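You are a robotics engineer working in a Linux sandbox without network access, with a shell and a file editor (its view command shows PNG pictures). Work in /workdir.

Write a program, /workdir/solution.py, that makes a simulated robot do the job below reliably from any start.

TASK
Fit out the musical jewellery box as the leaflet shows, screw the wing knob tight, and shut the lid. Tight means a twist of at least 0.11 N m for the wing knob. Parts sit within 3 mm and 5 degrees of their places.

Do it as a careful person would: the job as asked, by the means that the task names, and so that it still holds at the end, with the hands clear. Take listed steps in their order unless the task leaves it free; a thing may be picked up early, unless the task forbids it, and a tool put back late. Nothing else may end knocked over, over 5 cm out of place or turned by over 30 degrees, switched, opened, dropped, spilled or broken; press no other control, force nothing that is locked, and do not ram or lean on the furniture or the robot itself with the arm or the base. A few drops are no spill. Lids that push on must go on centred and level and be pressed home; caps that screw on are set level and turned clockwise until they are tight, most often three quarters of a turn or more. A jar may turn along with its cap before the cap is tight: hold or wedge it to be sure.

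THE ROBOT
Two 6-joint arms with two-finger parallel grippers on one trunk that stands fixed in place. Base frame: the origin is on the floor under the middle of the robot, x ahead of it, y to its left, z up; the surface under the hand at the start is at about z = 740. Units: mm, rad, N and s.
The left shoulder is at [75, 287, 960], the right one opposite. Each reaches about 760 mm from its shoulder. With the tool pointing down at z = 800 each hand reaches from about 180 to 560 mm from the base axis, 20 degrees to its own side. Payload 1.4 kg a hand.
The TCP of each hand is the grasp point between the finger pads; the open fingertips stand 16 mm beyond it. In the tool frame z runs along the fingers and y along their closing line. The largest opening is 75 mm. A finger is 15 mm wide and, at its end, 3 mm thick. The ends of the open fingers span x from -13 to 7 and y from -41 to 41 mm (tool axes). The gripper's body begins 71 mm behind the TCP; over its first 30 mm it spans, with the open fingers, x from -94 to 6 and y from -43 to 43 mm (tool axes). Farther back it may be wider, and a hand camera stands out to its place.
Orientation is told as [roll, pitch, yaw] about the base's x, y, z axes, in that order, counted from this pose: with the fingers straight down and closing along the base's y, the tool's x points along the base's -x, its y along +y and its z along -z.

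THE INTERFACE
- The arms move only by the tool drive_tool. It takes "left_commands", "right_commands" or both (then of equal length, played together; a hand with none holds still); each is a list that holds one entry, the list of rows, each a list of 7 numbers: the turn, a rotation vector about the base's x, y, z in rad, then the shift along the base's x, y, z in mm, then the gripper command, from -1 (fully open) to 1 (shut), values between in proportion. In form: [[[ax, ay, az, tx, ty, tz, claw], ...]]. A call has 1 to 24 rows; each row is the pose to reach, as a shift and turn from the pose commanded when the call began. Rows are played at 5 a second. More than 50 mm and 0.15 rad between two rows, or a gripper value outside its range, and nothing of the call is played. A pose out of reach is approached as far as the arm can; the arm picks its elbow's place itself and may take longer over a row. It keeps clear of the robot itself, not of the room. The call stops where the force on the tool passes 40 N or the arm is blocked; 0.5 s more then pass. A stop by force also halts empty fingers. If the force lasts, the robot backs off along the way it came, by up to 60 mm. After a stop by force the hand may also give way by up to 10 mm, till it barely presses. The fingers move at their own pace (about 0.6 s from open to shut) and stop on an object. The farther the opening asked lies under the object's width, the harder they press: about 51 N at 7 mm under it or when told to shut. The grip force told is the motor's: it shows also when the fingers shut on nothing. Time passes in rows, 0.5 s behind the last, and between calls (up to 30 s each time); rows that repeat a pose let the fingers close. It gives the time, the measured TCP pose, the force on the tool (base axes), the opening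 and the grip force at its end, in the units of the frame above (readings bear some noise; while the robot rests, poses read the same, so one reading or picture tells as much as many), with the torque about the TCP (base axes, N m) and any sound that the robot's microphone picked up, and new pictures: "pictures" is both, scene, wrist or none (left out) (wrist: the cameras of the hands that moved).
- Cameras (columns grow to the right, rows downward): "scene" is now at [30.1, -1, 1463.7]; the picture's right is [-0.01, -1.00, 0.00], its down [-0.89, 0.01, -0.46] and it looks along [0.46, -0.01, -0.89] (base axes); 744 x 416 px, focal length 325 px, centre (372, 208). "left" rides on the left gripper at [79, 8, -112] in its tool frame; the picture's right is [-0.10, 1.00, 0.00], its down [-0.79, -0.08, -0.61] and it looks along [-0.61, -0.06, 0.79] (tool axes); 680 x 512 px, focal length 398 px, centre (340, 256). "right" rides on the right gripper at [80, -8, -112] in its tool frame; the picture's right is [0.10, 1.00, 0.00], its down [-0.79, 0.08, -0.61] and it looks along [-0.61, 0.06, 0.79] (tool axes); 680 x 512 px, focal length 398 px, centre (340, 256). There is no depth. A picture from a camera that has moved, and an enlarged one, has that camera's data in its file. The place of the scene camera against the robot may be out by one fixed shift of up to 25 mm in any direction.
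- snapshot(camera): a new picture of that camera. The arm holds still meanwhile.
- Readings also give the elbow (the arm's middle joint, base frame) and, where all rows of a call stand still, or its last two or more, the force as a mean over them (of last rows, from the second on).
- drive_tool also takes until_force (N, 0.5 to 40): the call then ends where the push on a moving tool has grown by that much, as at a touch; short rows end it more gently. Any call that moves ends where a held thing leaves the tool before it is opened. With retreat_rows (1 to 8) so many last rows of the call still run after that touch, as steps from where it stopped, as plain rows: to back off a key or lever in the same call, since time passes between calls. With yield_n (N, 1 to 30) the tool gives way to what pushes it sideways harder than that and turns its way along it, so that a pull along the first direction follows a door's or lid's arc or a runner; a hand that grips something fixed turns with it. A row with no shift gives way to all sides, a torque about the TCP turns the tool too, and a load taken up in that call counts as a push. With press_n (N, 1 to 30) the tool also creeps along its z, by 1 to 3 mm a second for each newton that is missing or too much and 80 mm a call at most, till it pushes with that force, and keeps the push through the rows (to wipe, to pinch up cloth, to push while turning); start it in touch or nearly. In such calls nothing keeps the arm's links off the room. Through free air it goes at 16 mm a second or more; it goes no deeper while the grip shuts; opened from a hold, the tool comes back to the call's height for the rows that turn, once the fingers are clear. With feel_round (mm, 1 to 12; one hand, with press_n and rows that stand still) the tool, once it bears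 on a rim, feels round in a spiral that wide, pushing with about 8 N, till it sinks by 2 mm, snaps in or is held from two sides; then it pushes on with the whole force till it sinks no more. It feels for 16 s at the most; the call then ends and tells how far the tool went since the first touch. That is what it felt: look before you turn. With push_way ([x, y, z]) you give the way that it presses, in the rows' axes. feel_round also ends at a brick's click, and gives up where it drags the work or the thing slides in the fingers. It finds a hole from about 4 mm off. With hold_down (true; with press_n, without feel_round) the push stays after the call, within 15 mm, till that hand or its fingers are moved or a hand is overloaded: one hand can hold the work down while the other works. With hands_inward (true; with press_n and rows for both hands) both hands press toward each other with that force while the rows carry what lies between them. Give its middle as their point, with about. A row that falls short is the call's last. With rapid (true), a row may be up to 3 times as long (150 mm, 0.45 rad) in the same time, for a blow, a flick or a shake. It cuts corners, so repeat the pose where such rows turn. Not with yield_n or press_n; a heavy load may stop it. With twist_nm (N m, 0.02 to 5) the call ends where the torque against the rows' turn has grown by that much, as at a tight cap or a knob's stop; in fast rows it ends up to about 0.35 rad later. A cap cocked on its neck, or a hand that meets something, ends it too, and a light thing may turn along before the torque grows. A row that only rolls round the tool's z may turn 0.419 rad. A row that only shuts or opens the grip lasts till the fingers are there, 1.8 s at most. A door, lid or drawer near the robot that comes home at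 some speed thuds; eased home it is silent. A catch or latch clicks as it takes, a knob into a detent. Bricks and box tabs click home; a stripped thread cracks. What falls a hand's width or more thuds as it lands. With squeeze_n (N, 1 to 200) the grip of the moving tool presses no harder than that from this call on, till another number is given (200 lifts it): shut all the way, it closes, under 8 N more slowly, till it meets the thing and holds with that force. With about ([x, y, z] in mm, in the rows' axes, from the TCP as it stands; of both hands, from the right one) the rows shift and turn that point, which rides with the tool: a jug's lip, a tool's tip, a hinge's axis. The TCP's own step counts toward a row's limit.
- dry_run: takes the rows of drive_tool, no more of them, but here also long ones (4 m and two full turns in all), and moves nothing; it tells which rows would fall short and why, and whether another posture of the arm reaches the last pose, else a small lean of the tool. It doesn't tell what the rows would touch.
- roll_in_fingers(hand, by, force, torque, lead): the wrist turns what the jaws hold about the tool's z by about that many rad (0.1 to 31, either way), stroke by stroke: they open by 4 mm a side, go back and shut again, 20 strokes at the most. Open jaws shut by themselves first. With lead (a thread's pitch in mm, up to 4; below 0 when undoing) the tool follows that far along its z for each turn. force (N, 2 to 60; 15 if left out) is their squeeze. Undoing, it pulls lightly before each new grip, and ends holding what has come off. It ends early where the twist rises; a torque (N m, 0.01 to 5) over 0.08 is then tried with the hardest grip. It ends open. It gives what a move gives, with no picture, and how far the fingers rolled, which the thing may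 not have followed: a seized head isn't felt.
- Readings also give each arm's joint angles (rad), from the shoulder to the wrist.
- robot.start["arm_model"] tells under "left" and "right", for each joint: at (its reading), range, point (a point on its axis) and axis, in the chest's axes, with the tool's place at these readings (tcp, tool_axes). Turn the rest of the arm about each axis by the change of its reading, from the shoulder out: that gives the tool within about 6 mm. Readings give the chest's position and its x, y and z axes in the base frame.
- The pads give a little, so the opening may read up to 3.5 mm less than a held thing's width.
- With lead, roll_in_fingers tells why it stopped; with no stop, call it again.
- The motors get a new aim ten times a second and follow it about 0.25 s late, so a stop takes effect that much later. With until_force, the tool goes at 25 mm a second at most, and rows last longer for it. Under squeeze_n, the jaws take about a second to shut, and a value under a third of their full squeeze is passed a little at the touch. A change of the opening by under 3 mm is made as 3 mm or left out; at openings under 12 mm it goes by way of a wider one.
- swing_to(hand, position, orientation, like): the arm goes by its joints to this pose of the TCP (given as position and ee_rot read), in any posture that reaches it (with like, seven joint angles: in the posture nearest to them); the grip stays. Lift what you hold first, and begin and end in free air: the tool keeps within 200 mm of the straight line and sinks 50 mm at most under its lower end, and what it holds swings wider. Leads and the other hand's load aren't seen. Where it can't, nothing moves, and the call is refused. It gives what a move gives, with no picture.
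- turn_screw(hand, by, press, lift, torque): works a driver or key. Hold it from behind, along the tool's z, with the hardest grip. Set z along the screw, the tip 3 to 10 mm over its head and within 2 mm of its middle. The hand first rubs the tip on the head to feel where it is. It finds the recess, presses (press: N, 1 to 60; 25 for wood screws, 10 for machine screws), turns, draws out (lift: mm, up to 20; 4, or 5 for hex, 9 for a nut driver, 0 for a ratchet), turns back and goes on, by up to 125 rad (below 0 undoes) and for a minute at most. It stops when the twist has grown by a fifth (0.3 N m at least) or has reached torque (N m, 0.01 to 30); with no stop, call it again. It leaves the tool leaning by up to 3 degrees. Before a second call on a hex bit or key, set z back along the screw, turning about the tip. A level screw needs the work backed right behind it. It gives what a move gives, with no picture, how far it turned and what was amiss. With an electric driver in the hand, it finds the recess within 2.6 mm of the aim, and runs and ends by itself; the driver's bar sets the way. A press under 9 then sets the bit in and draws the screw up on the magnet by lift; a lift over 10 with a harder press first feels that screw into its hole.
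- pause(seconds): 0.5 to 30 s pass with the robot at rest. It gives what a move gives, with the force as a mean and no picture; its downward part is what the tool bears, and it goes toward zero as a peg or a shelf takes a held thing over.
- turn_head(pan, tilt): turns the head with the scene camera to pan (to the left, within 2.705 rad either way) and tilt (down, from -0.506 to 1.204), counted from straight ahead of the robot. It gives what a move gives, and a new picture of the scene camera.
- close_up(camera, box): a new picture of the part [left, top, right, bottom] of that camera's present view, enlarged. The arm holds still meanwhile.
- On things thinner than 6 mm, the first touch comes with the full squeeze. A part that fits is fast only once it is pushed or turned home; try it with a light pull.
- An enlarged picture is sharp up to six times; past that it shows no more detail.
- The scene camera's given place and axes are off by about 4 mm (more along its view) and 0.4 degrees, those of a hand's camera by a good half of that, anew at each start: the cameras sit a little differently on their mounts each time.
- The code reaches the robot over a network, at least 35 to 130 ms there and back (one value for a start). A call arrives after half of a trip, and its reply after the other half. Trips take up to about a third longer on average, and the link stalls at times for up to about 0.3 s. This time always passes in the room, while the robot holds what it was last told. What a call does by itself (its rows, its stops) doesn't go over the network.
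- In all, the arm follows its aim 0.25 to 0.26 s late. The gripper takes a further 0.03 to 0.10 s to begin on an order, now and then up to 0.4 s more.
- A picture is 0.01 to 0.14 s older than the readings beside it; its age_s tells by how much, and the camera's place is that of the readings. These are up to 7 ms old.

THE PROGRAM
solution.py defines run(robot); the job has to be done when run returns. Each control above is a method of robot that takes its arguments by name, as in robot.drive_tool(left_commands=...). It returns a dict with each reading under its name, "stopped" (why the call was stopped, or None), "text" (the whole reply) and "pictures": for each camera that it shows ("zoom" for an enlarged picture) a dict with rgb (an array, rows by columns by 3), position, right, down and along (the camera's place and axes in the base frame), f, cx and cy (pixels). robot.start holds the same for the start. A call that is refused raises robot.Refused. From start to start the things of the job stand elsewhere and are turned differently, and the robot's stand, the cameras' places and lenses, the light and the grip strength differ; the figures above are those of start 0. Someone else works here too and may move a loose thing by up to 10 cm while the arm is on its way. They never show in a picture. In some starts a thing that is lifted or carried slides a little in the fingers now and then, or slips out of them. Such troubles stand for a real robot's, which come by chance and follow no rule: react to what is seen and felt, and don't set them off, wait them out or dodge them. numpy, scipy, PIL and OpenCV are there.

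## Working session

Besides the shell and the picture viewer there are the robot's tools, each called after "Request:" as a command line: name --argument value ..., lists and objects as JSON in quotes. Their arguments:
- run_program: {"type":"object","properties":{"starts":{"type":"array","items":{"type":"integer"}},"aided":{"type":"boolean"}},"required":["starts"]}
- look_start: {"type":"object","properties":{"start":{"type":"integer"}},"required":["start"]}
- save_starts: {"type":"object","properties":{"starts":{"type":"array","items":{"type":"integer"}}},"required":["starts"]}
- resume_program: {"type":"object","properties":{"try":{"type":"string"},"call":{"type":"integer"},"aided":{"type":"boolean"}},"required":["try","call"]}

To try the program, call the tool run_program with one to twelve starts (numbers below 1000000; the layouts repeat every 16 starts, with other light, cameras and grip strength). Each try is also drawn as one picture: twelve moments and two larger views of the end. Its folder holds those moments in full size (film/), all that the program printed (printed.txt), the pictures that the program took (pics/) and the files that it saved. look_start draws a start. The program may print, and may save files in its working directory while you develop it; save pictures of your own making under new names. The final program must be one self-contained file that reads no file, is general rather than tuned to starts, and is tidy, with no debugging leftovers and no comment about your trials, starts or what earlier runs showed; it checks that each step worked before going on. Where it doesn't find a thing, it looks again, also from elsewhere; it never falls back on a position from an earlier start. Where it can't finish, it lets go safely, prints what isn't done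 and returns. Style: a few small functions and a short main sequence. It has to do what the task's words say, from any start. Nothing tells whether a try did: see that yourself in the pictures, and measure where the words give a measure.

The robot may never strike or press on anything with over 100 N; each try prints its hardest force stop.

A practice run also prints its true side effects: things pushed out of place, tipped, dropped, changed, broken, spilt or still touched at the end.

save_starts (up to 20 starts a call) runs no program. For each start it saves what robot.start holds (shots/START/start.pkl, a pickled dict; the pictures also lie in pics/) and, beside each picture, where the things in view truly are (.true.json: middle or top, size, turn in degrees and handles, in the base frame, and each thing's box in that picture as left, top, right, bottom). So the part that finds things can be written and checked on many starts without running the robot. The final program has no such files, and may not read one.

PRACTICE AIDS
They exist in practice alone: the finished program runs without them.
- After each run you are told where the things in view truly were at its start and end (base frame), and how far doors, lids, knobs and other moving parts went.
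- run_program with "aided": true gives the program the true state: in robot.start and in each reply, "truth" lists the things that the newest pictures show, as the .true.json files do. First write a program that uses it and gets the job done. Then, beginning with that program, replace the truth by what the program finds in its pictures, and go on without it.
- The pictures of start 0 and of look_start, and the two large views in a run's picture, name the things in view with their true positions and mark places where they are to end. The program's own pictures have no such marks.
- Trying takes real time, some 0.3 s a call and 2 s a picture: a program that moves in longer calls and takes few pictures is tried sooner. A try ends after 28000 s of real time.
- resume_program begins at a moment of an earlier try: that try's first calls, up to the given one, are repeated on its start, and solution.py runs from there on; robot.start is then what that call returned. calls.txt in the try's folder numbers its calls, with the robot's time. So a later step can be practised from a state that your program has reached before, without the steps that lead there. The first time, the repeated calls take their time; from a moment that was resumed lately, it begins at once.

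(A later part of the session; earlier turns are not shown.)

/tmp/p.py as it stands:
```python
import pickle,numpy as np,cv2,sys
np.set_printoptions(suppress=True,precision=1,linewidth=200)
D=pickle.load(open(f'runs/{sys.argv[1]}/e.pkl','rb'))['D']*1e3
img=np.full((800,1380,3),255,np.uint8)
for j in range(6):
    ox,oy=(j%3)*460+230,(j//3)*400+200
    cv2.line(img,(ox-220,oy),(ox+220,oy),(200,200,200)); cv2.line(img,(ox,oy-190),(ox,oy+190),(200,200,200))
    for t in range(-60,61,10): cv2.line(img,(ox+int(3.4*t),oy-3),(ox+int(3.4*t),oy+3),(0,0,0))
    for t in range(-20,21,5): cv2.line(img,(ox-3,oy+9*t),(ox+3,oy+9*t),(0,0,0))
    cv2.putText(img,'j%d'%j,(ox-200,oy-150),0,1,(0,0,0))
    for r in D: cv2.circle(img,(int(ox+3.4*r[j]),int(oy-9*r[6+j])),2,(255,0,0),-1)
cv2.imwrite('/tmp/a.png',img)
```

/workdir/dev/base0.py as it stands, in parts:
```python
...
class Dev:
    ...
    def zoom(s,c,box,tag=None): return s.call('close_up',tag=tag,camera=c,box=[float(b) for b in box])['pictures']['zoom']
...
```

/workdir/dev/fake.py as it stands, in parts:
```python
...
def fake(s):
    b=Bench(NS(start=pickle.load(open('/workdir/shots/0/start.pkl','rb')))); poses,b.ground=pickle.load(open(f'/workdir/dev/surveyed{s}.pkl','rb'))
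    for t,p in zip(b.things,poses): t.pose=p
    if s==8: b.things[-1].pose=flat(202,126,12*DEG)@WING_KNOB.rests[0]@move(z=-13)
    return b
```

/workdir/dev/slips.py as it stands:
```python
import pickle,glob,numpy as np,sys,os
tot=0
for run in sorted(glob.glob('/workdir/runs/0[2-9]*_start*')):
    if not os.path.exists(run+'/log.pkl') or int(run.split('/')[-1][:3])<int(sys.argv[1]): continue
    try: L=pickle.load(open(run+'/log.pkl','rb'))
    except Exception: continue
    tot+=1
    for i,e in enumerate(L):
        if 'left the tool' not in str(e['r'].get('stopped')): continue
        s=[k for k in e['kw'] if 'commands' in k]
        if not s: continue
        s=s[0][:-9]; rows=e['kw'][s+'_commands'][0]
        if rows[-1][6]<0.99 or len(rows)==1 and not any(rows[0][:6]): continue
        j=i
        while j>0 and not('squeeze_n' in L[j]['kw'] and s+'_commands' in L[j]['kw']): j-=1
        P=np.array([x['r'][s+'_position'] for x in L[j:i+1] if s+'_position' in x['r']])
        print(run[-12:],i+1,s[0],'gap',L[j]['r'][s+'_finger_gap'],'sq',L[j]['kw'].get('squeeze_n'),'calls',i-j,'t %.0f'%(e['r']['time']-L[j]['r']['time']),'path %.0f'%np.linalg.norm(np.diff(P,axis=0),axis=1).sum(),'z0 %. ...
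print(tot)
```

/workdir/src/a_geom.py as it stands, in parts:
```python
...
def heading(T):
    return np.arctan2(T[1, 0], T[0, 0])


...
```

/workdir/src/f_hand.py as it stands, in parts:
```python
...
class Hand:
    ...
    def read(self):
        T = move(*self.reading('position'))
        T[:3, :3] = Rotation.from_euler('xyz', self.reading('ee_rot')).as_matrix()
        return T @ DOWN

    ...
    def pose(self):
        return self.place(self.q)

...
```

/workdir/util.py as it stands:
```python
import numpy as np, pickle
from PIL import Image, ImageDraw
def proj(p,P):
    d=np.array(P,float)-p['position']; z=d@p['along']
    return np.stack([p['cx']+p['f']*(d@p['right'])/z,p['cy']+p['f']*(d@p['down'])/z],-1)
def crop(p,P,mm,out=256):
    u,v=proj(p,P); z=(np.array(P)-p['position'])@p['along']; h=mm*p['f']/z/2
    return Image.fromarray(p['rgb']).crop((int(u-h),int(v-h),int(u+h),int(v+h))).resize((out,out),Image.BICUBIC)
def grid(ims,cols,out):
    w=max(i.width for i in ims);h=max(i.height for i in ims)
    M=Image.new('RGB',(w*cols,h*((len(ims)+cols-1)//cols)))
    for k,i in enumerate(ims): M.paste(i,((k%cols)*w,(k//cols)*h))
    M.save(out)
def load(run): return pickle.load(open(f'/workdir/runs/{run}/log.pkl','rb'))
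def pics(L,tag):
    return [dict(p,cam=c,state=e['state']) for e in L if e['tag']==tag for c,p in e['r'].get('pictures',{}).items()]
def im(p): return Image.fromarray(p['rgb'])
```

```bash
cd /workdir && cat dev/link.py build.sh dev/strip.py dev/ed.py dev/sm.sh dev/p.py dev/env.py dev/tools.py dev/fh.py
```

```text
import pickle, time, sys
np.set_printoptions(suppress=True,linewidth=200,precision=2)
LOG=[]; TAG=[None]; NOTES=open('notes.txt','w'); STATE=[None]; TRUTH={}
def dd(d): return np.r_[d[:3],d[3:]/DEG].round(1)
def note(*a):
    f=lambda x: ' '.join('%.1f'%v for v in dd(x)).join('[]') if isinstance(x,np.ndarray) and x.shape==(6,) else '%.2f'%x if isinstance(x,float) else str(x)
    print('%d %.0fs'%(len(LOG),STATE[0]['time'] if STATE[0] else 0),*map(f,a),file=NOTES,flush=True)
_call=Link.call
def _logged(s,name,**kw):
    try: r=_call(s,name,**kw)
    except Trouble as t: note('REFUSED',t); raise
    STATE[0]=s.state
    if r.get('sound'): note('SOUND',r['sound'])
    if r.get('stopped'): note('STOPPED',r['stopped'])
    LOG.append(dict(name=name,kw=kw,r={k:v for k,v in r.items() if k!='pictures'})); return r
Link.call=_logged
FITS=[]
_locate=locate
def locate(view,shape,T,spread,reach,*a,**k):
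    out=_locate(view,shape,T,spread,reach,*a,**k)
    img=view.rgb.copy(); img[~view.mask]=img[~view.mask]//2+60
    _,_,uv,nm=outline(view,shape,out[0])
    if len(uv):
        off,w=match_edges(view,uv,nm,2)
        for p,o,ww in zip(uv,off,w): cv2.circle(img,tuple(np.round(p*16).astype(int).tolist()),14,(0,255,0) if ww>0.2 and abs(o)<1 else (255,0,255),-1,cv2.LINE_AA,4)
    cv2.imwrite('fit%03d_%d.jpg'%(len(LOG),len(FITS)),img[...,::-1])
    FITS.append(dict(n=len(LOG),rgb=cv2.imencode('.png',view.rgb)[1],f=view.f,centre=view.centre,pose=view.pose,mask=np.packbits(view.mask),solids=shape.solids,T=T,spread=spread,reach=reach,out=out,blockers=[(b.solids,M,m) for b,M,m in view.blockers]))
    return out
def save(): pickle.dump(LOG,open('log.pkl','wb')); pickle.dump(FITS,open('fits.pkl','wb'))
def truth(r,name):
    t=r.get('truth',[]); t=t['things'] if isinstance(t,dict) else t
    return [x for x in t if x['name']==name]

SKIP=(); CK={}; BASE=[0]
def checkpoint(b,tag):
    CK[tag]=dict(n=len(LOG)+BASE[0],rise=b.rise,ground=b.ground,things=[dict(pose=t.pose,slot=t.slot,fallen=t.fallen,lookout=t.lookout and (t.lookout[0].side,t.lookout[1]),holder=t.holder and b.things.index(t.holder)) for t in b.things],
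        hands=[{**{k:v for k,v in vars(h).items() if k not in('link','load','form')},'load':h.load and b.things.index(h.load)} for h in b.hands])
    note('CHECKPOINT',tag,CK[tag]['n']); pickle.dump(CK,open('ck.pkl','wb'))
def restore(robot,blob):
    import base64,zlib
    cks=pickle.loads(zlib.decompress(base64.b64decode(blob))); b=Bench.__new__(Bench); b.link=Link(robot); b.things=kit(); b.box=b.things[0]; c=cks
    b.rise,b.ground,BASE[0]=c['rise'],c['ground'],c['n']; b.hands=[]; b.home=None
    for t,d in zip(b.things,c['things']): vars(t).update(d); t.holder=None if d['holder'] is None else b.things[d['holder']]
    for d in c['hands']:
        h=Hand.__new__(Hand); h.jolt=np.array([JOLT,JOLT]); d.pop('form',0); vars(h).update(d); h.link=b.link; h.load=None if d['load'] is None else b.things[d['load']]; b.hands.append(h)
    for t in b.things: t.lookout=t.lookout and (b.hands[t.lookout[0]=='right'],t.lookout[1])
    return b
NM={'box':'jewellery box','rack':'divider rack','rest':'parts rest','movement':'music movement','cover':'movement cover','pillow':'watch pillow'}
def tell(b,thing):
    if 'truth' not in b.link.robot.start: return
    hand=min(b.hands,key=lambda h:abs(h.pose[1,3]))
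    r=b.link.call('snapshot',camera=hand.side); bx=truth(r,'jewellery box')
    if thing is None:
        note('TRUTH lid',[t.get('now') for t in truth(r,'jewellery box glass lid')],[(t['centre'],t['yaw']) for t in bx]); return
    for t in truth(r,NM.get(thing.kind.name,thing.kind.name)):
        if bx:
            B=flat(*bx[0]['centre'][:2],bx[0]['yaw']*DEG); p=apply(inv(B),t['centre'])
            if norm(p[:2]-thing.slot[:2,3])<15: note('TRUTH',t['name'],p.round(1),round((t['yaw']-bx[0]['yaw']+45)%90-45),{k:v for k,v in t.items() if k not in('name','size','box','centre','yaw')})
def run(robot,first=0,last=99):
    b=restore(robot,BLOB) if 'BLOB' in globals() else Bench(robot); todo=list(enumerate(steps()))[FIRST if 'BLOB' in globals() else first:last]; todo=[t for t in todo if t[0] not in SKIP]
    try:
        while todo:
            checkpoint(b,str(todo[0][0])); note('STEP',todo[0][1][0])
            if not attempt(b,todo[0][1][1]): break
            todo.pop(0); save()
        attempt(b,stand_clear); print('left:',[t[1][0] for t in todo])
    finally: save()
def spy(b,hand,tag):
    if 'truth' not in b.link.robot.start: return
    r=b.link.call('snapshot',camera=hand.side); bx=truth(r,'jewellery box')
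    if bx:
        B=inv(flat(*bx[0]['centre'][:2],bx[0]['yaw']*DEG))
        note('SPY',tag,[(n[-5:],apply(B,t['centre']).round(1)[:2].tolist(),t['yaw'],t.get('foot_top_z')) for n in('wing knob',) for t in truth(r,n)])
_stray=stray
def stray(plan,views,kind,spot):
    out=_stray(plan,views,kind,spot)
    pk=lambda v: dict(rgb=cv2.imencode('.png',v.rgb)[1],f=v.f,centre=v.centre,pose=v.pose,mask=np.packbits(v.mask),blockers=[(b.solids,M,m) for b,M,m in v.blockers])
    pickle.dump(dict(plan=pk(plan),views=[pk(v) for v in views],kind=kind.name,spot=spot,out=out,truth=LOG[-1]['r'].get('truth')),open('stray%03d.pkl'%len(LOG),'wb'))
    ims=[]
    for v in views:
        img=v.rgb.copy(); img[~v.mask]=img[~v.mask]//2+40
        for p in outline(v,kind.shape,out[1])[2] if out[0] else []: cv2.circle(img,tuple(np.round(p*16).astype(int).tolist()),14,(0,255,0),-1,cv2.LINE_AA,4)
        ims.append(img)
    cv2.imwrite('stray%03d.jpg'%len(LOG),np.hstack(ims)[...,::-1])
    return out
#!/bin/bash
cd /workdir; cat src/*.py dev/link.py "$@" > solution.py; python3 -c "import ast;ast.parse(open('/workdir/solution.py').read())"
"""builds the final file from src/: drops practice notes"""
import ast,glob,re,sys
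src=''.join(open(f).read() for f in sorted(glob.glob('/workdir/src/*.py')))
drop=set()
for n in ast.walk(ast.parse(src)):
    if isinstance(n,ast.Expr) and isinstance(n.value,ast.Call) and getattr(n.value.func,'id','') in('note','tell','spy'): drop|=set(range(n.lineno-1,n.end_lineno))
L=[l for i,l in enumerate(src.split('\n')) if i not in drop and not l.rstrip().endswith('# dev')]
out='\n'.join(L).rstrip('\n')+'\n'; ast.parse(out)
open(sys.argv[1] if sys.argv[1:] else '/workdir/solution.py','w').write(out); print(len(L),'lines')
def sub(f,a,b):
    f='/workdir/src/'+f if '/' not in f else f
    s=open(f).read(); assert s.count(a)==1,(f,s.count(a),a); open(f,'w').write(s.replace(a,b))
def redo(f,name,new):
    """replaces a def/class (top level or method) by new text"""
    import re
    f='/workdir/src/'+f; L=open(f).read().split('\n'); idx=[i for i,l in enumerate(L) if re.match(r'\s*(def|class) %s\b'%name,l)]
    i=min(idx,key=lambda i:len(L[i])-len(L[i].lstrip())); ind=len(L[i])-len(L[i].lstrip()); j=i+1
    while j<len(L) and (not L[j].strip() or len(L[j])-len(L[j].lstrip())>ind): j+=1
    while not L[j-1].strip(): j-=1
    L[i:j]=new.strip('\n').split('\n') if new.strip() else []
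    open(f,'w').write('\n'.join(L))
#!/bin/bash
# summary of runs
cd /workdir
for r in $(for a in "$@"; do ls -d runs/${a}*; done); do
echo "== $r  $(tail -1 $r/printed.txt | cut -c1-80)"
awk '$3=="STEP"{s=$NF} $3=="peck"{p[s]++} END{for(k in p) printf "%s:%d ",k,p[k]; print ""}' $r/notes.txt
grep -E "TROUBLE|SOUND|STOPPED|rummage|pressed|hemmed|tight |REFUSED|thread " $r/notes.txt | cut -c1-130
done
exec(open('/workdir/dev/fake.py').read())
for s in map(int,sys.argv[1:]):
    b=fake(s); out=[]; t0=time.time()
    for kind,seat in SEATS:
        th=[t for t in b.things if t.kind is kind and t.holder is not b.box and t.pose is not None]
        if not th: continue
        th=min(th,key=lambda t:norm((t.pose-b.box.pose)[:2,3])); o=kind.name.split()[-1][:3]
        for k in range(3):
            try: pick,meet,put=way_for(b,th,seat)
            except Trouble as t: o+=' FAIL(%s)'%type(t).__name__[:3]; break
            f=lambda h:'%s%d'%(h.hand.side[0].upper(),round(tilt(h.place@h.grasp)/DEG))
            o+=' '+f(pick)+('>'+f(put) if meet is not None else '')+('' if put.place[2,3]>742 else '~')+('*' if pick.gap<min(75,pick.width+13) else '')
            th.pose=put.place
            if put.place[2,3]>742: o+='^%d'%put.rise if put.rise else ''; break
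        th.slot=seat; th.holder=b.box; th.pose=b.box.pose@seat; out.append(o)
    print(s,'|'.join(out),'%.0fs'%(time.time()-t0),flush=True)
import glob
for f in sorted(glob.glob('/workdir/src/*.py'))+['/workdir/dev/tools.py']: exec(compile(open(f).read(),f,'exec'))
import sys,glob,pickle,os,time
sys.path.insert(0,'/workdir')
from PIL import Image, ImageDraw
from util import grid,load,pics
def overlay(view,items,scale=1,color=None):
    img=cv2.resize(view.rgb,None,fx=scale,fy=scale,interpolation=cv2.INTER_CUBIC).copy()
    for shape,T in items:
        _,_,uv,nm=outline(view,shape,T)
        if not len(uv): continue
        off,w=match_edges(view,uv,nm,2)
        for p,o,ww in zip(uv,off,w):
            c=color or ((0,255,0) if ww>0.2 and abs(o)<1 else (255,0,255))
            cv2.circle(img,tuple(np.round(((p+.5)*scale-.5)*16).astype(int).tolist()),12,c,-1,cv2.LINE_AA,4)
    return Image.fromarray(img)
def toolpose(st,h):
    T=move(*st[h+'_position']); T[:3,:3]=Rotation.from_euler('xyz',st[h+'_ee_rot']).as_matrix(); return T@DOWN
def calibrate(build,par,free,groups,rounds=(4,3,3,2,2),step=2.0,crease=35,spread=(50,50,50,.2,.2,.2)):
    """groups: list of [views,T]; refines the named dimensions together with the poses"""
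    from scipy.optimize import least_squares
    par=dict(par)
    for reach in rounds:
        S=Shape(build(**par),step,crease); obs=[]
        for g in groups:
            if len(g)==2: g+=[g[1].copy(),spread]
            g[1]=refine(g[0],S,g[1],g[3],(reach,reach),prior=g[2])[0]
            o=[]
            for v in g[0]:
                idx,_,uv,nm=outline(v,S,g[1])
                if not len(uv): continue
                off,w=match_edges(v,uv,nm,reach); o.append((v,idx,uv+nm*off[:,None],nm,np.sqrt(w)))
            obs.append(o)
        def res(x):
            C=np.vstack(build(**{**par,**dict(zip(free,x))})); P=C[S.ends[:,0]]*(1-S.share)+C[S.ends[:,1]]*S.share
            out=[(x[:len(free)]-x0[:len(free)])*0.5]
            for k,(g,o) in enumerate(zip(groups,obs)):
                d=x[len(free)+6*k:][:6]; T=nudge(g[1],d); out.append(np.repeat(between(g[2],T)/np.array(g[3])/10,100))
                out+=[((v.project(apply(T,P[idx]))-q)*nm).sum(1)*w for v,idx,q,nm,w in o]
            return np.concatenate(out)
        x0=np.r_[[par[f] for f in free],np.zeros(6*len(groups))]
        s=least_squares(res,x0,loss='cauchy',f_scale=0.25*reach,max_nfev=8,x_scale='jac')
        par.update(zip(free,s.x))
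        for k,g in enumerate(groups): g[1]=nudge(g[1],s.x[len(free)+6*k:][:6])
    print({k:round(float(v),2) for k,v in par.items()},'rms',np.median(np.abs(s.fun)).round(2))
    return par
np.set_printoptions(suppress=True,linewidth=200,precision=2)
def dd(d): return np.r_[d[:3],d[3:]/DEG].round(2)

def note(*a): pass

def refit(run,k):
    F=pickle.load(open(f'/workdir/runs/{run}/fits.pkl','rb'))[k]; rgb=cv2.imdecode(F['rgb'],1); P=F['pose']
    v=View(dict(rgb=rgb,f=F['f'],cx=F['centre'][0]+.5,cy=F['centre'][1]+.5,position=P[:3,3],right=P[:3,0],down=P[:3,1],along=P[:3,2]))
    v.mask=np.unpackbits(F['mask'])[:v.mask.size].reshape(v.mask.shape)>0; v.blockers=[(Shape(b,50),M,m) for b,M,m in F['blockers']]
    return v,F
import sys,glob,pickle
sys.path.insert(0,'/workdir')
from util import *
run=sys.argv[1]; w=int(sys.argv[2]); box=tuple(map(int,sys.argv[3].split(','))); ims=[]
for a in sys.argv[4:]:
    n,k=(a.split(':')+['0'])[:2]
    f=sorted(glob.glob(f'/workdir/runs/{run}/fit{int(n):03d}_*.jpg'),key=lambda f:int(f.split('_')[-1][:-4]))[int(k)]
    i=Image.open(f).crop(box); i=i.resize((w,w*i.height//i.width),Image.LANCZOS); ImageDraw.Draw(i).text((3,3),a,fill=(255,255,0)); ims.append(i)
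grid(ims,min(len(ims),1400//w),'/tmp/a.png')
```

```bash
cd /workdir && ls runs | head -80 | tr '\n' ' ' && ls runs/003_start0/pics runs/002*/pics 2>/dev/null | head -40; ls *.png *.py 2>/dev/null
```

```text
002_start1 003_start0 004_start0 004_start1 004_start2 004_start3 004_start4 004_start5 004_start6 004_start7 005_start10 005_start11 005_start12 005_start13 005_start14 005_start15 005_start8 005_start9 006_start0 007_start0 008_start0 008_start16 009_start1 010_start1 011_start0 012_start100 012_start101 012_start102 012_start103 012_start104 012_start105 012_start106 012_start107 013_start0 014_start1 014_start13 015_start13 015_start26 016_start1 016_start9 017_start15 017_start7 018_start15 018_start7 019_start1 019_start7 020_start1 020_start7 021_start0 021_start1 022_start1 023_start1 024_start1 025_start6 026_start0 026_start4 026_start6 026_start8 027_start0 027_start4 028_start0 028_start4 029_start0 029_start1 029_start12 029_start13 029_start14 029_start15 029_start2 029_start3 030_start1 030_start2 030_start7 030_start9 031_start9 032_start2 033_start2 034_start7 035_start1 035_start6 runs/002_start1/pics:
000_left.json
000_left.png
000_right.json
000_right.png
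000_scene.json
000_scene.png

runs/003_start0/pics:
000_left.json
000_left.png
000_right.json
000_right.png
000_scene.json
000_scene.png
001_left.json
001_left.png
001_right.json
001_right.png
001_scene.json
001_scene.png
002_zoom.json
002_zoom.png
003_zoom.json
003_zoom.png
004_zoom.json
004_zoom.png
005_zoom.json
005_zoom.png
006_zoom.json
006_zoom.png
007_zoom.json
007_zoom.png
008_zoom.json
008_zoom.png
009_zoom.json
009_zoom.png
010_scene.json
010_scene.png
mont.py
solution.py
util.py
```

```bash
cd /workdir && dev/sm.sh 050 | cut -c1-140 | head -150
```

```text
== runs/050_start128  left: []
roll:4 divider:4 pad:1 movement:2 pillow:2 knob:4 cover:1 
363 579s thread 180 [-0.1 1.1 -0.0 0.3 -0.1 -179.3] [2.7, 1.5, 3.6]
593 919s tight 13 0.34 [np.float64(0.031115439109714264), np.float64(0.043549312088714785), np.float64(0.08164961719557401), np.fl
602 934s STOPPED stopped in row 3 (right hand): the held thing left the tool; the commanded pose is now the measured one
619 959s tight 11 0.37 [np.float64(0.031115439109714264), np.float64(0.043549312088714785), np.float64(0.08164961719557401), np.fl
628 973s tight 11 0.39 [np.float64(0.031115439109714264), np.float64(0.043549312088714785), np.float64(0.08164961719557401), np.fl
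906 1420s hemmed 60.10 75
== runs/050_start129  left: []
roll:3 divider:5 pad:3 movement:1 pillow:2 knob:26 cover:3 
390 597s thread 180 [-5.5 -2.3 -4.5 -1.3 0.3 -179.0] [3.3, 1.3, 2.0]
503 748s TROUBLE the wing knob does not go in
539 798s thread 100 [-0.2 -1.5 0.0 -0.3 -0.8 -99.4] [2.6, -1.0, 3.5]
774 1154s tight 13 0.29 [np.float64(0.029956513160635453), np.float64(0.059330940453048694), np.float64(0.05971859068525492), np.f
782 1171s tight 5 0.34 [np.float64(0.029956513160635453), np.float64(0.059330940453048694), np.float64(0.05971859068525492), np.fl
966 1448s hemmed 58.10 75
966 1449s STOPPED stopped in row 1 (right hand): the held thing left the tool; the commanded pose is now the measured one
== runs/050_start131  left: []
roll:5 divider:3 pad:1 movement:4 pillow:6 knob:4 cover:3 
395 626s thread 180 [-0.3 -0.2 -0.2 1.9 -0.4 -179.4] [3.3, -0.8, 4.3]
629 963s tight 13 0.35 [np.float64(0.05025338281073507), np.float64(0.04961838833267975), np.float64(0.04945328289189035), np.floa
633 970s TROUBLE the box is not where it was
671 1051s tight 6 0.52 []
679 1067s tight 6 0.38 []
== runs/050_start132  left: ['fit the earring pad', 'fit the pillow', 'fit the pillow', 'shut the lid'
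roll:4 divider:5 movement:5 knob:20 cover:1 
406 592s TROUBLE the fingers missed the wing knob
446 662s TROUBLE the fingers missed the wing knob
484 730s TROUBLE the fingers missed the wing knob
692 1008s TROUBLE the wing knob does not go in
726 1053s thread 100 [0.4 0.0 1.4 1.5 0.7 -99.5] [-6.8, 2.0, 2.9]
979 1420s STOPPED stopped in row 3 (left hand): the held thing left the tool; the commanded pose is now the measured one
992 1441s tight 7 0.38 [np.float64(0.05449003237684966), np.float64(0.041744293788450786), np.float64(0.0842977611143849), np.floa
1000 1455s tight 13 0.37 [np.float64(0.05590234481885602), np.float64(0.024798765624630053), np.float64(0.022040956165295483), np.
1004 1458s TROUBLE the box is not where it was
1047 1546s tight 13 0.64 []
1056 1558s tight 13 0.57 []
1239 1849s TROUBLE the fingers missed the earring pad
1262 1887s TROUBLE no hand can take the earring pad
1285 1926s TROUBLE no hand can take the earring pad
1308 1964s TROUBLE no hand can take the earring pad
1331 2002s TROUBLE no hand can take the earring pad
1354 2039s TROUBLE no hand can take the earring pad
== runs/050_start133  left: ['shut the lid', 'put the box back']
roll:11 divider:52 pad:1 movement:1 pillow:3 knob:4 cover:3 
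222 317s TROUBLE the short divider does not go in
354 492s TROUBLE the short divider does not go in
487 662s TROUBLE the short divider does not go in
624 857s TROUBLE the movement has slipped
624 858s STOPPED stopped in row 1 (right hand): the held thing left the tool; the commanded pose is now the measured one
756 1055s pressed [-1.58 -0.25  3.97] [ 0.36 -1.03  0.54]
847 1190s STOPPED stopped in row 1 (right hand): the held thing left the tool; the commanded pose is now the measured one
870 1229s thread 180 [-0.2 0.0 -0.3 1.3 -1.2 -179.1] [2.7, 0.9, 3.8]
1099 1559s tight 13 0.29 [np.float64(0.07073804522618772), np.float64(0.028723015641500774), np.float64(0.07187144284297448), np.f
1107 1571s tight 10 0.29 [np.float64(0.07073804522618772), np.float64(0.028723015641500774), np.float64(0.07187144284297448), np.f
1521 2161s TROUBLE a move was cut short: row 1 (row 1: the arm is stretched; short by 9.0 mm and 0.017 rad)
1602 2303s TROUBLE the lid is not shut
1606 2311s TROUBLE the lid is not shut
1610 2319s TROUBLE the lid is not shut
1614 2326s TROUBLE the lid is not shut
1618 2335s TROUBLE the lid is not shut
== runs/050_start136  left: ['fit the ring roll', 'fit the ring roll', 'fit the earring pad', 'fit the
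roll:14 divider:4 movement:2 knob:7 cover:2 
331 575s STOPPED stopped in row 1 (right hand): the held thing left the tool; the commanded pose is now the measured one
332 575s TROUBLE the fingers missed the wing knob
571 998s thread 180 [-0.2 0.9 -0.4 0.4 -0.6 -179.7] [1.7, -4.0, 4.4]
800 1347s tight 13 0.32 [np.float64(0.08807425752449011), np.float64(0.040319761751745294), np.float64(0.05825378938052331), np.fl
808 1360s tight 10 0.28 [np.float64(0.08807425752449011), np.float64(0.040319761751745294), np.float64(0.05825378938052331), np.fl
974 1593s TROUBLE the ring roll has slipped
1097 1778s TROUBLE the fingers missed the ring roll
1172 1906s hemmed 48.20 69
1185 1929s pressed [-0.75 -2.41  5.11] [-0.08  0.87 -1.44]
1202 1969s rummage ring roll 0.55 [-40.7 34.0 31.1 -44.2 130.7 114.7]
1202 1969s TROUBLE no hand can take the ring roll
1215 2016s rummage ring roll 0.50 [-46.6 56.3 4.5 -1.2 6.3 -179.8]
1215 2016s TROUBLE no hand can take the ring roll
1225 2053s rummage ring roll 0.56 [-48.9 55.3 5.1 -2.1 -0.6 179.9]
1225 2053s TROUBLE no hand can take the ring roll
1238 2104s rummage ring roll 0.47 [-47.6 53.4 10.2 -9.2 -6.0 -0.1]
1238 2104s TROUBLE no hand can take the ring roll
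== runs/050_start137  left: ['fit the short divider', 'fit the short divider', 'fit the movement', 'fi
divider:2 
96 160s STOPPED stopped in row 8 (right hand): the held thing left the tool; the commanded pose is now the measured one
97 160s TROUBLE the short divider has slipped out
211 407s TROUBLE no short divider is to be seen
322 652s TROUBLE no short divider is to be seen
433 891s TROUBLE no short divider is to be seen
544 1128s TROUBLE no short divider is to be seen
655 1368s TROUBLE no short divider is to be seen
== runs/050_start138  left: []
roll:4 divider:5 pad:1 movement:1 pillow:2 knob:19 cover:1 
271 414s STOPPED stopped in row 1 (left hand): the held thing left the tool; the commanded pose is now the measured one
273 415s TROUBLE the fingers missed the wing knob
391 609s TROUBLE the fingers missed the wing knob
497 772s TROUBLE the wing knob does not go in
736 1088s thread 95 [0.6 -1.8 0.3 2.3 3.2 -94.0] [2.2, 1.7, 4.5]
970 1427s tight 13 0.30 [np.float64(0.0003393604674623312), np.float64(0.10037952194930962), np.float64(0.09060893056509278), np.f
975 1438s STOPPED stopped in row 1 (right hand): the held thing left the tool; the commanded pose is now the measured one
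977 1440s tight 13 0.43 [np.float64(0.07918959058980109), np.float64(0.03887013971154707), np.float64(0.06868404381562548), np.flo
1240 1872s hemmed 68.60 75
== runs/050_start139  left: ['fit the cover', 'screw on the wing knob', 'fit the ring roll', 'fit the 
divider:6 movement:2 cover:1 
294 437s pressed [-2.09  1.    2.88] [-6.66  6.67 -1.83]
301 449s TROUBLE the left hand does not reach there
306 457s TROUBLE the left hand does not reach there
311 465s TROUBLE the left hand does not reach there
316 473s TROUBLE the left hand does not reach there
321 481s TROUBLE the left hand does not reach there
326 488s TROUBLE the left hand does not reach there
== runs/050_start141  left: ['fit the ring roll', 'fit the ring roll', 'fit the ring roll', 'fit the e
roll:1 divider:7 movement:2 knob:13 cover:1 
273 410s pressed [1.03 0.31 5.4 ] [-2.82  3.28  0.13]
299 468s STOPPED stopped in row 5 (left hand): the held thing left the tool; the commanded pose is now the measured one
300 468s TROUBLE the wing knob has slipped out
518 798s thread 80 [-12.2 -5.3 -6.0 -5.9 -3.8 -79.7] [1.4, 0.6, 1.7]
539 834s thread 85 [-0.5 0.1 0.1 0.4 0.6 -84.5] [2.3, 0.4, 2.7]
773 1180s tight 13 0.24 [np.float64(0.009996935312617652), np.float64(0.059081941408233266), np.float64(0.05043139770289221), np.f
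780 1193s tight 13 0.33 [np.float64(0.050424201930218085), np.float64(0.029364903639273583), np.float64(0.06985341451508788), np.f
814 1248s STOPPED stopped in row 4 (right hand): the held thing left the tool; the commanded pose is now the measured one
815 1248s TROUBLE the ring roll has slipped out
827 1273s rummage ring roll 0.47 [-30.4 100.4 19.4 86.8 -1.5 0.9]
827 1273s TROUBLE no hand can take the ring roll
840 1323s rummage ring roll 0.21 [-7.5 140.6 29.2 -0.5 48.7 -164.3]
871 1396s rummage ring roll 0.21 [-9.8 141.3 49.5 10.9 -0.2 9.3]
956 1588s TROUBLE no ring roll is to be seen
966 1613s rummage ring roll 0.22 [-11.4 162.1 21.1 2.2 -1.0 9.3]
997 1686s rummage ring roll 0.21 [-9.1 141.5 50.0 0.5 15.5 -169.9]
1082 1880s TROUBLE no ring roll is to be seen
1092 1906s rummage ring roll 0.22 [-10.6 154.0 25.9 2.3 -11.9 -170.2]
1123 1978s rummage ring roll 0.21 [-8.4 141.6 34.7 -2.0 50.5 -163.1]
1208 2173s TROUBLE no ring roll is to be seen
1218 2199s rummage ring roll 0.22 [-9.8 150.9 14.5 -1.3 41.6 -165.6]
1249 2271s rummage ring roll 0.22 [-11.4 151.4 64.3 71.5 4.4 8.7]
1334 2460s TROUBLE no ring roll is to be seen
```

```bash
cd /workdir && python3 -c "
from util import *
import glob
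fs=sorted(glob.glob('runs/003_start0/pics/*zoom.png'))
ims=[]
for f in fs:
    i=Image.open(f); i=i.resize((460,460*i.height//i.width)); ImageDraw.Draw(i).text((3,3),f[-12:],fill=(255,255,0)); ims.append(i)
grid(ims,3,'/tmp/a.png')
"
```

```text
(no output)
```

View /tmp/a.png

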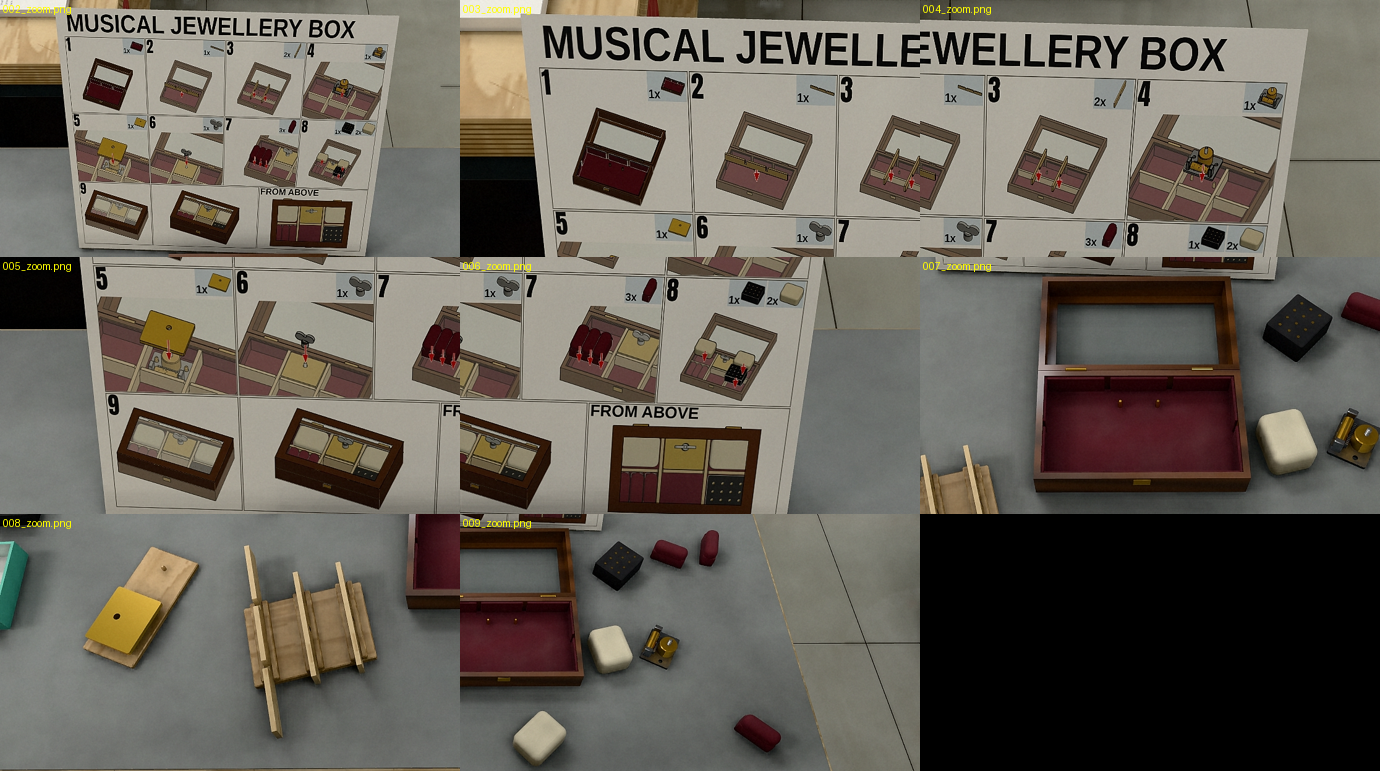

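```bash
cd /workdir && for k in "ring roll" "earring pad" "pillow" "cover" "movement" "long divider" "short divider"; do echo "$k: $(cat runs/049*/notes.txt runs/050*/notes.txt | grep -A1 "inspect $k" | awk '$3=="inspect"{for(i=4;i<=NF;i++) if($i ~ /^[01]\.[0-9][0-9]$/){s=$i;break}} $3=="proud"{printf "%s/%s ", s, $4}')"; done; echo; for r in runs/049* runs/050*; do echo "$r: $(grep 'way ring roll' $r/notes.txt | sed -E 's/.*way ring roll //; s/np.float64//g; s/[\x27 ()]//g' | cut -c1-70 | tr '\n' ' ' | cut -c1-420)"; done; python3 dev/slips.py 2>&1 | tail -20
```

```text
ring roll: 0.77/-2.51 0.86/0.42 0.78/0.13 0.71/-0.67 0.78/0.81 0.78/0.08 0.61/1.22 0.76/0.46 0.65/1.03 0.71/0.45 0.77/0.91 0.81/0.35 0.69/1.06 0.82/0.81 0.82/0.52 0.60/0.12 0.77/0.27 0.79/-0.00 0.63/-0.60 0.83/0.32 0.72/0.43 0.66/0.85 0.81/1.14 0.80/0.12 0.74/1.11 0.80/0.19 0.75/-0.07 0.73/0.76 0.67/0.07 0.73/1.19 0.64/0.46 0.42/2.77 0.71/-0.21 0.74/-0.10 0.36/5.27 0.32/3.83 0.62/0.82 0.77/0.48 0.80/0.04 
earring pad: 0.78/-0.74 0.74/-0.08 0.74/-1.27 0.79/-0.97 0.72/-1.02 0.75/-1.08 0.78/-0.64 0.68/-0.74 0.76/-0.80 0.78/0.41 0.73/0.04 
pillow: 0.82/-0.21 0.82/0.35 0.87/-0.64 0.89/1.42 0.81/1.49 0.77/1.97 0.86/0.14 0.84/1.21 0.93/0.13 0.90/-0.58 0.85/0.91 0.89/-0.05 0.86/1.87 0.92/-0.33 0.92/2.45 0.93/1.12 0.88/0.62 0.92/-0.47 0.79/-0.26 0.92/2.18 0.84/1.11 0.90/1.86 
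cover: 0.87/1.32 0.90/1.11 0.83/1.50 0.91/0.50 0.79/3.17 0.73/2.01 0.76/1.98 0.80/0.78 0.69/2.05 0.89/1.31 0.89/1.22 0.80/4.52 0.76/3.07 0.75/2.58 0.83/2.14 0.74/3.16 0.78/3.91 0.77/3.96 0.75/3.87 0.80/3.96 0.78/4.00 0.78/3.93 0.73/6.08 0.70/0.86 
movement: 0.67/1.38 0.67/1.46 0.58/3.14 0.64/1.62 0.61/-0.52 0.68/1.90 0.68/1.32 0.63/1.06 0.62/-0.34 0.56/1.06 0.62/2.37 0.74/1.12 0.58/1.67 0.61/1.97 0.69/0.99 
long divider: 0.79/-0.56 0.79/-0.45 0.76/-0.76 0.74/-0.65 0.79/-0.58 0.79/1.77 0.74/-0.91 0.75/0.13 0.79/-0.34 0.75/-0.59 0.79/1.57 0.76/0.17 0.78/0.29 0.71/2.05 0.75/-0.88 0.85/-0.50 
short divider: 0.78/0.88 0.76/0.86 0.77/0.74 0.70/0.97 0.86/1.12 0.84/0.72 0.72/0.99 0.77/0.34 0.88/4.71 0.86/2.48 0.89/0.25 0.66/2.41 0.70/1.04 0.83/0.34 0.77/0.63 0.76/0.56 0.72/0.27 0.83/0.44 0.85/-0.05 0.73/1.03 0.82/0.12 0.85/0.54 0.84/2.77 0.72/0.80 0.66/1.11 0.72/0.57 0.71/0.75 0.82/0.45 0.79/0.87 0.73/0.16 0.73/0.66 

runs/049_start108: 4.56[right,10,53,75,0,right,10,53,69,10] 4.26[right,False,53,0,0,right,10,53,69,10] 4.19[right,0,53,75,0,right,0,53,69,10] 4.02[right,False,53,0,0,right,1,53,69,10] 5.52[right,20,53,75,0,right,20,53,69,10] 5.45[right,False,53,0,0,right,19,53,69,11] 
runs/049_start110: 4.51[right,0,53,75,0,right,0,53,69,10] 5.05[right,False,53,0,0,right,1,53,69,11] 7.38[right,30,53,75,0,right,30,53,69,10] 6.73[right,False,53,0,0,right,30,53,69,11] 4.29[right,0,53,75,0,right,0,53,69,10] 4.69[right,False,53,0,0,right,0,53,69,11] 
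runs/049_start111: 7.41[right,30,53,75,0,right,30,53,69,10] 6.55[right,False,53,0,0,right,30,53,69,10] 9.98[right,20,20.7,52.7,0,right,20,20.7,36.7,15] 9.75[right,False,20.7,0,0,right,20,20.7,36.7,16] 9.93[right,30,20.7,52.7,0,right,30,20.7,36.7,0] 8.75[right,False,20.7,0,0,right,29,20.7,36.7,0] 6.16[right,20,53,75,0,right,20,53,69,10] 5.81[right,False,53,0,0,right,19,53,69,10] 
runs/049_start114: 4.46[left,10,53,75,0,left,10,53,69,10] 3.57[left,False,53,0,0,left,10,53,69,9] 4.25[right,0,53,75,0,right,0,53,69,10] 4.58[right,0,53,75,0,right,0,53,69,10] 4.22[right,False,53,0,0,right,0,53,69,10] 4.84[right,10,53,75,0,right,10,53,69,10] 4.24[right,False,53,0,0,right,10,53,69,10] 
runs/049_start118: 12.81[right,0,53,75,0,right,0,53,69,0] 12.60[right,False,53,0,0,right,0,53,69,0] 10.37[right,40,53,75,0,right,40,53,69,10] 9.58[right,False,53,0,0,right,38,53,69,10] 10.98[right,0,20.7,52.7,0,right,0,20.7,36.7,0] 11.03[right,False,20.7,0,0,right,1,20.7,36.7,0] 8.81[right,30,53,75,0,right,30,53,69,10] 7.81[right,False,53,0,0,right,30,53,69,10] 9.92[right,40,53,75,0,right,40,53,69,10] 9.47[right,False,53,0,0,right,39,5
runs/049_start119: 5.80[right,20,53,75,0,right,20,53,69,10] 4.74[right,False,53,0,0,right,19,53,69,9] 4.86[right,10,53,75,0,right,10,53,69,10] 3.53[right,False,53,0,0,right,10,53,69,8] 5.49[right,10,53,75,0,right,10,53,69,10] 5.84[right,False,53,0,0,right,10,53,69,9] 
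runs/050_start128: 7.21[right,30,53,75,0,right,30,53,69,10] 6.77[right,False,53,0,0,right,30,53,69,11] 4.53[right,10,53,75,0,right,10,53,69,10] 3.29[right,False,53,0,0,right,11,53,69,8] 8.11[right,30,20.7,52.7,0,right,30,20.7,36.7,0] 6.94[right,False,20.7,0,0,right,29,20.7,36.7,0] 4.35[left,0,53,75,0,left,0,53,69,10] 4.89[left,False,53,0,0,left,1,53,69,11] 
runs/050_start129: 4.18[right,0,53,75,0,right,0,53,69,10] 3.90[right,False,53,0,0,right,0,53,69,10] 4.05[right,0,53,75,0,right,0,53,69,10] 4.49[right,False,53,0,0,right,1,53,69,11] 4.06[right,0,53,75,0,right,0,53,69,10] 4.52[right,False,53,0,0,right,1,53,69,11] 
runs/050_start131: 4.00[right,0,53,75,0,right,0,53,69,10] 3.28[right,False,53,0,0,right,0,53,69,9] 8.46[right,40,20.7,52.7,0,right,40,20.7,36.7,0] 6.84[right,False,20.7,0,0,right,39,20.7,36.7,0] 3.98[right,0,53,75,0,right,0,53,69,10] 3.25[right,False,53,0,0,right,1,53,69,9] 7.98[right,30,20.7,52.7,0,right,30,20.7,36.7,0] 6.56[right,False,20.7,0,0,right,29,20.7,36.7,0] 3.98[right,0,53,75,0,right,0,53,69,10] 3.27[right,False,53,0,0,right
runs/050_start132: 4.48[left,0,53,75,0,left,0,53,69,10] 4.12[left,False,53,0,0,left,0,53,69,10] 7.65[left,30,53,75,0,left,30,53,69,10] 7.75[left,False,53,0,0,left,30,53,69,12] 6.85[right,0,20.7,52.7,0,right,0,20.7,36.7,0] 6.71[right,False,20.7,0,0,right,1,20.7,36.7,0] 4.50[left,0,53,75,0,left,0,53,69,10] 3.58[left,False,53,0,0,left,1,53,69,9] 
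runs/050_start133: 3.99[right,0,53,75,0,right,0,53,69,10] 4.23[right,False,53,0,0,right,1,53,60,9] 9.64[right,20,20.7,52.7,0,right,20,20.7,36.7,0] 8.17[right,False,20.7,0,0,right,21,20.7,36.7,13] 3.99[right,0,53,75,0,right,0,53,69,10] 3.84[right,False,53,0,0,right,1,53,69,10] 
runs/050_start136: 10.12[right,10,20.7,52.7,0,right,10,20.7,36.7,17] 9.87[right,False,20.7,0,0,right,10,20.7,36.7,17] 9.02[left,10,53,75,0,left,10,53,69,10] 4.74[left,0,53,75,0,left,0,53,69,10] 7.14[left,False,53,0,0,left,3,53,69,0] 4.91[left,0,53,75,0,left,0,53,69,10] 4.04[left,0,53,75,0,left,0,53,69,10] 4.54[left,False,53,0,0,left,0,53,69,11] infNone infNone infNone infNone infNone infNone infNone infNone infNone infNone infNone infN
runs/050_start137: 
runs/050_start138: 4.27[right,0,53,75,0,right,0,53,69,10] 4.06[right,False,53,0,0,right,0,53,69,10] 4.07[right,0,53,75,0,right,0,53,69,10] 3.94[right,False,53,0,0,right,1,53,69,10] 7.64[right,30,20.7,52.7,0,right,30,20.7,36.7,0] 6.66[right,False,20.7,0,0,right,31,20.7,36.7,0] 4.00[left,0,53,75,0,left,0,53,69,10] 4.47[left,False,53,0,0,left,1,53,69,11] 
runs/050_start139: 
runs/050_start141: 3.97[right,0,53,75,0,right,0,53,69,10] 3.82[right,False,53,0,0,right,1,53,69,10] infNone infNone infNone 
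Traceback (most recent call last):
  File "/workdir/dev/slips.py", line 4, in <module>
    if not os.path.exists(run+'/log.pkl') or int(run.split('/')[-1][:3])<int(sys.argv[1]): continue
                                                                             ~~~~~~~~^^^
IndexError: list index out of range
```

```bash
cd /workdir && cat dev/fake.py dev/slips.py; for r in runs/0[34]*_start{4,20,36,52,100} ; do [ -f $r/notes.txt ] && { echo "== $r"; grep -E "way earring|earring pad" $r/notes.txt | cut -c1-150 | head -8; }; done 2>/dev/null | head -50
```

```text
exec(open('/workdir/dev/env.py').read())
from types import SimpleNamespace as NS
def fake(s):
    b=Bench(NS(start=pickle.load(open('/workdir/shots/0/start.pkl','rb')))); poses,b.ground=pickle.load(open(f'/workdir/dev/surveyed{s}.pkl','rb'))
    for t,p in zip(b.things,poses): t.pose=p
    if s==8: b.things[-1].pose=flat(202,126,12*DEG)@WING_KNOB.rests[0]@move(z=-13)
    return b
import pickle,glob,numpy as np,sys,os
tot=0
for run in sorted(glob.glob('/workdir/runs/0[2-9]*_start*')):
    if not os.path.exists(run+'/log.pkl') or int(run.split('/')[-1][:3])<int(sys.argv[1]): continue
    try: L=pickle.load(open(run+'/log.pkl','rb'))
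    except Exception: continue
    tot+=1
    for i,e in enumerate(L):
        if 'left the tool' not in str(e['r'].get('stopped')): continue
        s=[k for k in e['kw'] if 'commands' in k]
        if not s: continue
        s=s[0][:-9]; rows=e['kw'][s+'_commands'][0]
        if rows[-1][6]<0.99 or len(rows)==1 and not any(rows[0][:6]): continue
        j=i
        while j>0 and not('squeeze_n' in L[j]['kw'] and s+'_commands' in L[j]['kw']): j-=1
        P=np.array([x['r'][s+'_position'] for x in L[j:i+1] if s+'_position' in x['r']])
        print(run[-12:],i+1,s[0],'gap',L[j]['r'][s+'_finger_gap'],'sq',L[j]['kw'].get('squeeze_n'),'calls',i-j,'t %.0f'%(e['r']['time']-L[j]['r']['time']),'path %.0f'%np.linalg.norm(np.diff(P,axis=0),axis=1).sum(),'z0 %.0f z %.0f'%(P[0,2],P[-1,2]),e['r']['stopped'][8:17],len(rows),e['r'].get('sound'))
print(tot)
== runs/038_start4
== runs/039_start20
== runs/042_start36
== runs/045_start52
328 499s STEP fit the earring pad
328 499s way earring pad inf None
328 499s way earring pad inf None
328 499s way earring pad 13.46 [('right', 55, 51.8, 75, 0), ('right', 55, 51.8, 67.8, 0)]
334 545s sight earring pad 0.63 [-0.9 -2.0 2.6 -0.6 -0.1 -0.4]
336 547s sight earring pad 0.47 [-0.9 1.4 1.5 0.1 -0.2 -0.0]
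348 562s way earring pad 21.80 [('right', False, 51.8, 0, 0), ('left', 50, 51.8, 67.8, 14)]
355 583s TROUBLE the earring pad is not to be seen in the right hand
```

```bash
cd /workdir && python3 dev/slips.py 20 2>&1 | tail -24; cat > /tmp/t.py <<'E'
exec(open('/workdir/dev/fake.py').read())
for s in (4,14,15):
    b=fake(s); print(s,[(t.kind.name,t.pose[:2,3].round().tolist(),round(heading(t.pose)/DEG)) for t in b.things if t.pose is not None])
E
python3 /tmp/t.py; ls start0 shots/4/pics 2>/dev/null | head
```

```text
s/021_start0 160 r gap 24.6 sq 50 calls 2 t 4 path 62 z0 769 z 830 in row 7  8 None
s/030_start9 216 r gap 24.8 sq 50 calls 2 t 4 path 44 z0 770 z 813 in row 5  8 None
s/031_start9 94 r gap 24.8 sq 50 calls 2 t 3 path 41 z0 769 z 808 in row 5  8 None
/039_start31 343 r gap 61.0 sq 25 calls 2 t 4 path 67 z0 759 z 826 in row 8  8 None
/046_start67 150 r gap 24.8 sq 50 calls 2 t 4 path 67 z0 769 z 834 in row 8  8 None
/046_start67 234 l gap 61.4 sq 25 calls 13 t 58 path 126 z0 768 z 848 in row 6  24 None
/047_start80 58 l gap 4.0 sq 50 calls 18 t 25 path 420 z0 776 z 806 in row 1  4 None
049_start114 736 r gap 42.2 sq 5 calls 2 t 4 path 66 z0 776 z 842 in row 7  7 None
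050_start133 625 r gap 24.8 sq 50 calls 4 t 5 path 70 z0 770 z 840 in row 1  4 None
050_start137 97 r gap 4.0 sq 50 calls 2 t 4 path 64 z0 778 z 841 in row 8  8 None
050_start141 300 l gap 10.8 sq 30 calls 1 t 2 path 8 z0 765 z 773 in row 5  5 None
050_start141 815 r gap 46.7 sq 5 calls 17 t 28 path 461 z0 774 z 796 in row 4  6 None
80
4 [('box', [514.0, 61.0], -85), ('leaflet', [754.0, 70.0], -83), ('rack', [562.0, 286.0], -4), ('long divider', [565.0, 331.0], -4), ('short divider', [562.0, 286.0], -4), ('short divider', [559.0, 242.0], -4), ('rest', [551.0, 407.0], 176), ('cover', [526.0, 410.0], -5), ('movement', [498.0, -306.0], -170), ('pillow', [566.0, -133.0], 170), ('pillow', [576.0, -211.0], 12), ('earring pad', [777.0, -354.0], 148), ('ring roll', [369.0, -333.0], 46), ('ring roll', [379.0, -4.0], 136), ('ring roll', [477.0, -109.0], 153), ('wing knob', [339.0, 190.0], -142)]
14 [('box', [450.0, -106.0], -80), ('leaflet', [697.0, -102.0], -89), ('rack', [425.0, 120.0], 7), ('long divider', [420.0, 165.0], 7), ('short divider', [425.0, 120.0], 7), ('short divider', [431.0, 76.0], 7), ('rest', [458.0, 250.0], 8), ('cover', [433.0, 246.0], 8), ('movement', [304.0, -311.0], 111), ('pillow', [408.0, -376.0], 166), ('pillow', [387.0, -468.0], 82), ('earring pad', [675.0, -400.0], 6), ('ring roll', [489.0, -393.0], 58), ('ring roll', [608.0, -304.0], 46), ('ring roll', [309.0, -48.0], 114), ('wing knob', [295.0, 259.0], -66)]
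15 [('box', [502.0, -98.0], -91), ('leaflet', [727.0, -120.0], -91), ('rack', [471.0, 114.0], 12), ('long divider', [461.0, 158.0], 12), ('short divider', [471.0, 114.0], 12), ('short divider', [480.0, 70.0], 12), ('rest', [514.0, 244.0], -3), ('cover', [488.0, 245.0], -3), ('movement', [527.0, -393.0], 45), ('pillow', [292.0, -252.0], 43), ('pillow', [695.0, -386.0], 14), ('earring pad', [484.0, -483.0], 3), ('ring roll', [398.0, -144.0], -5), ('ring roll', [613.0, -339.0], 86), ('ring roll', [587.0, -283.0], 112), ('wing knob', [452.0, 327.0], -171)]
shots/4/pics:
000_left.json
000_left.png
000_left.true.json
000_right.json
000_right.png
000_right.true.json
000_scene.json
000_scene.png
000_scene.true.json
```

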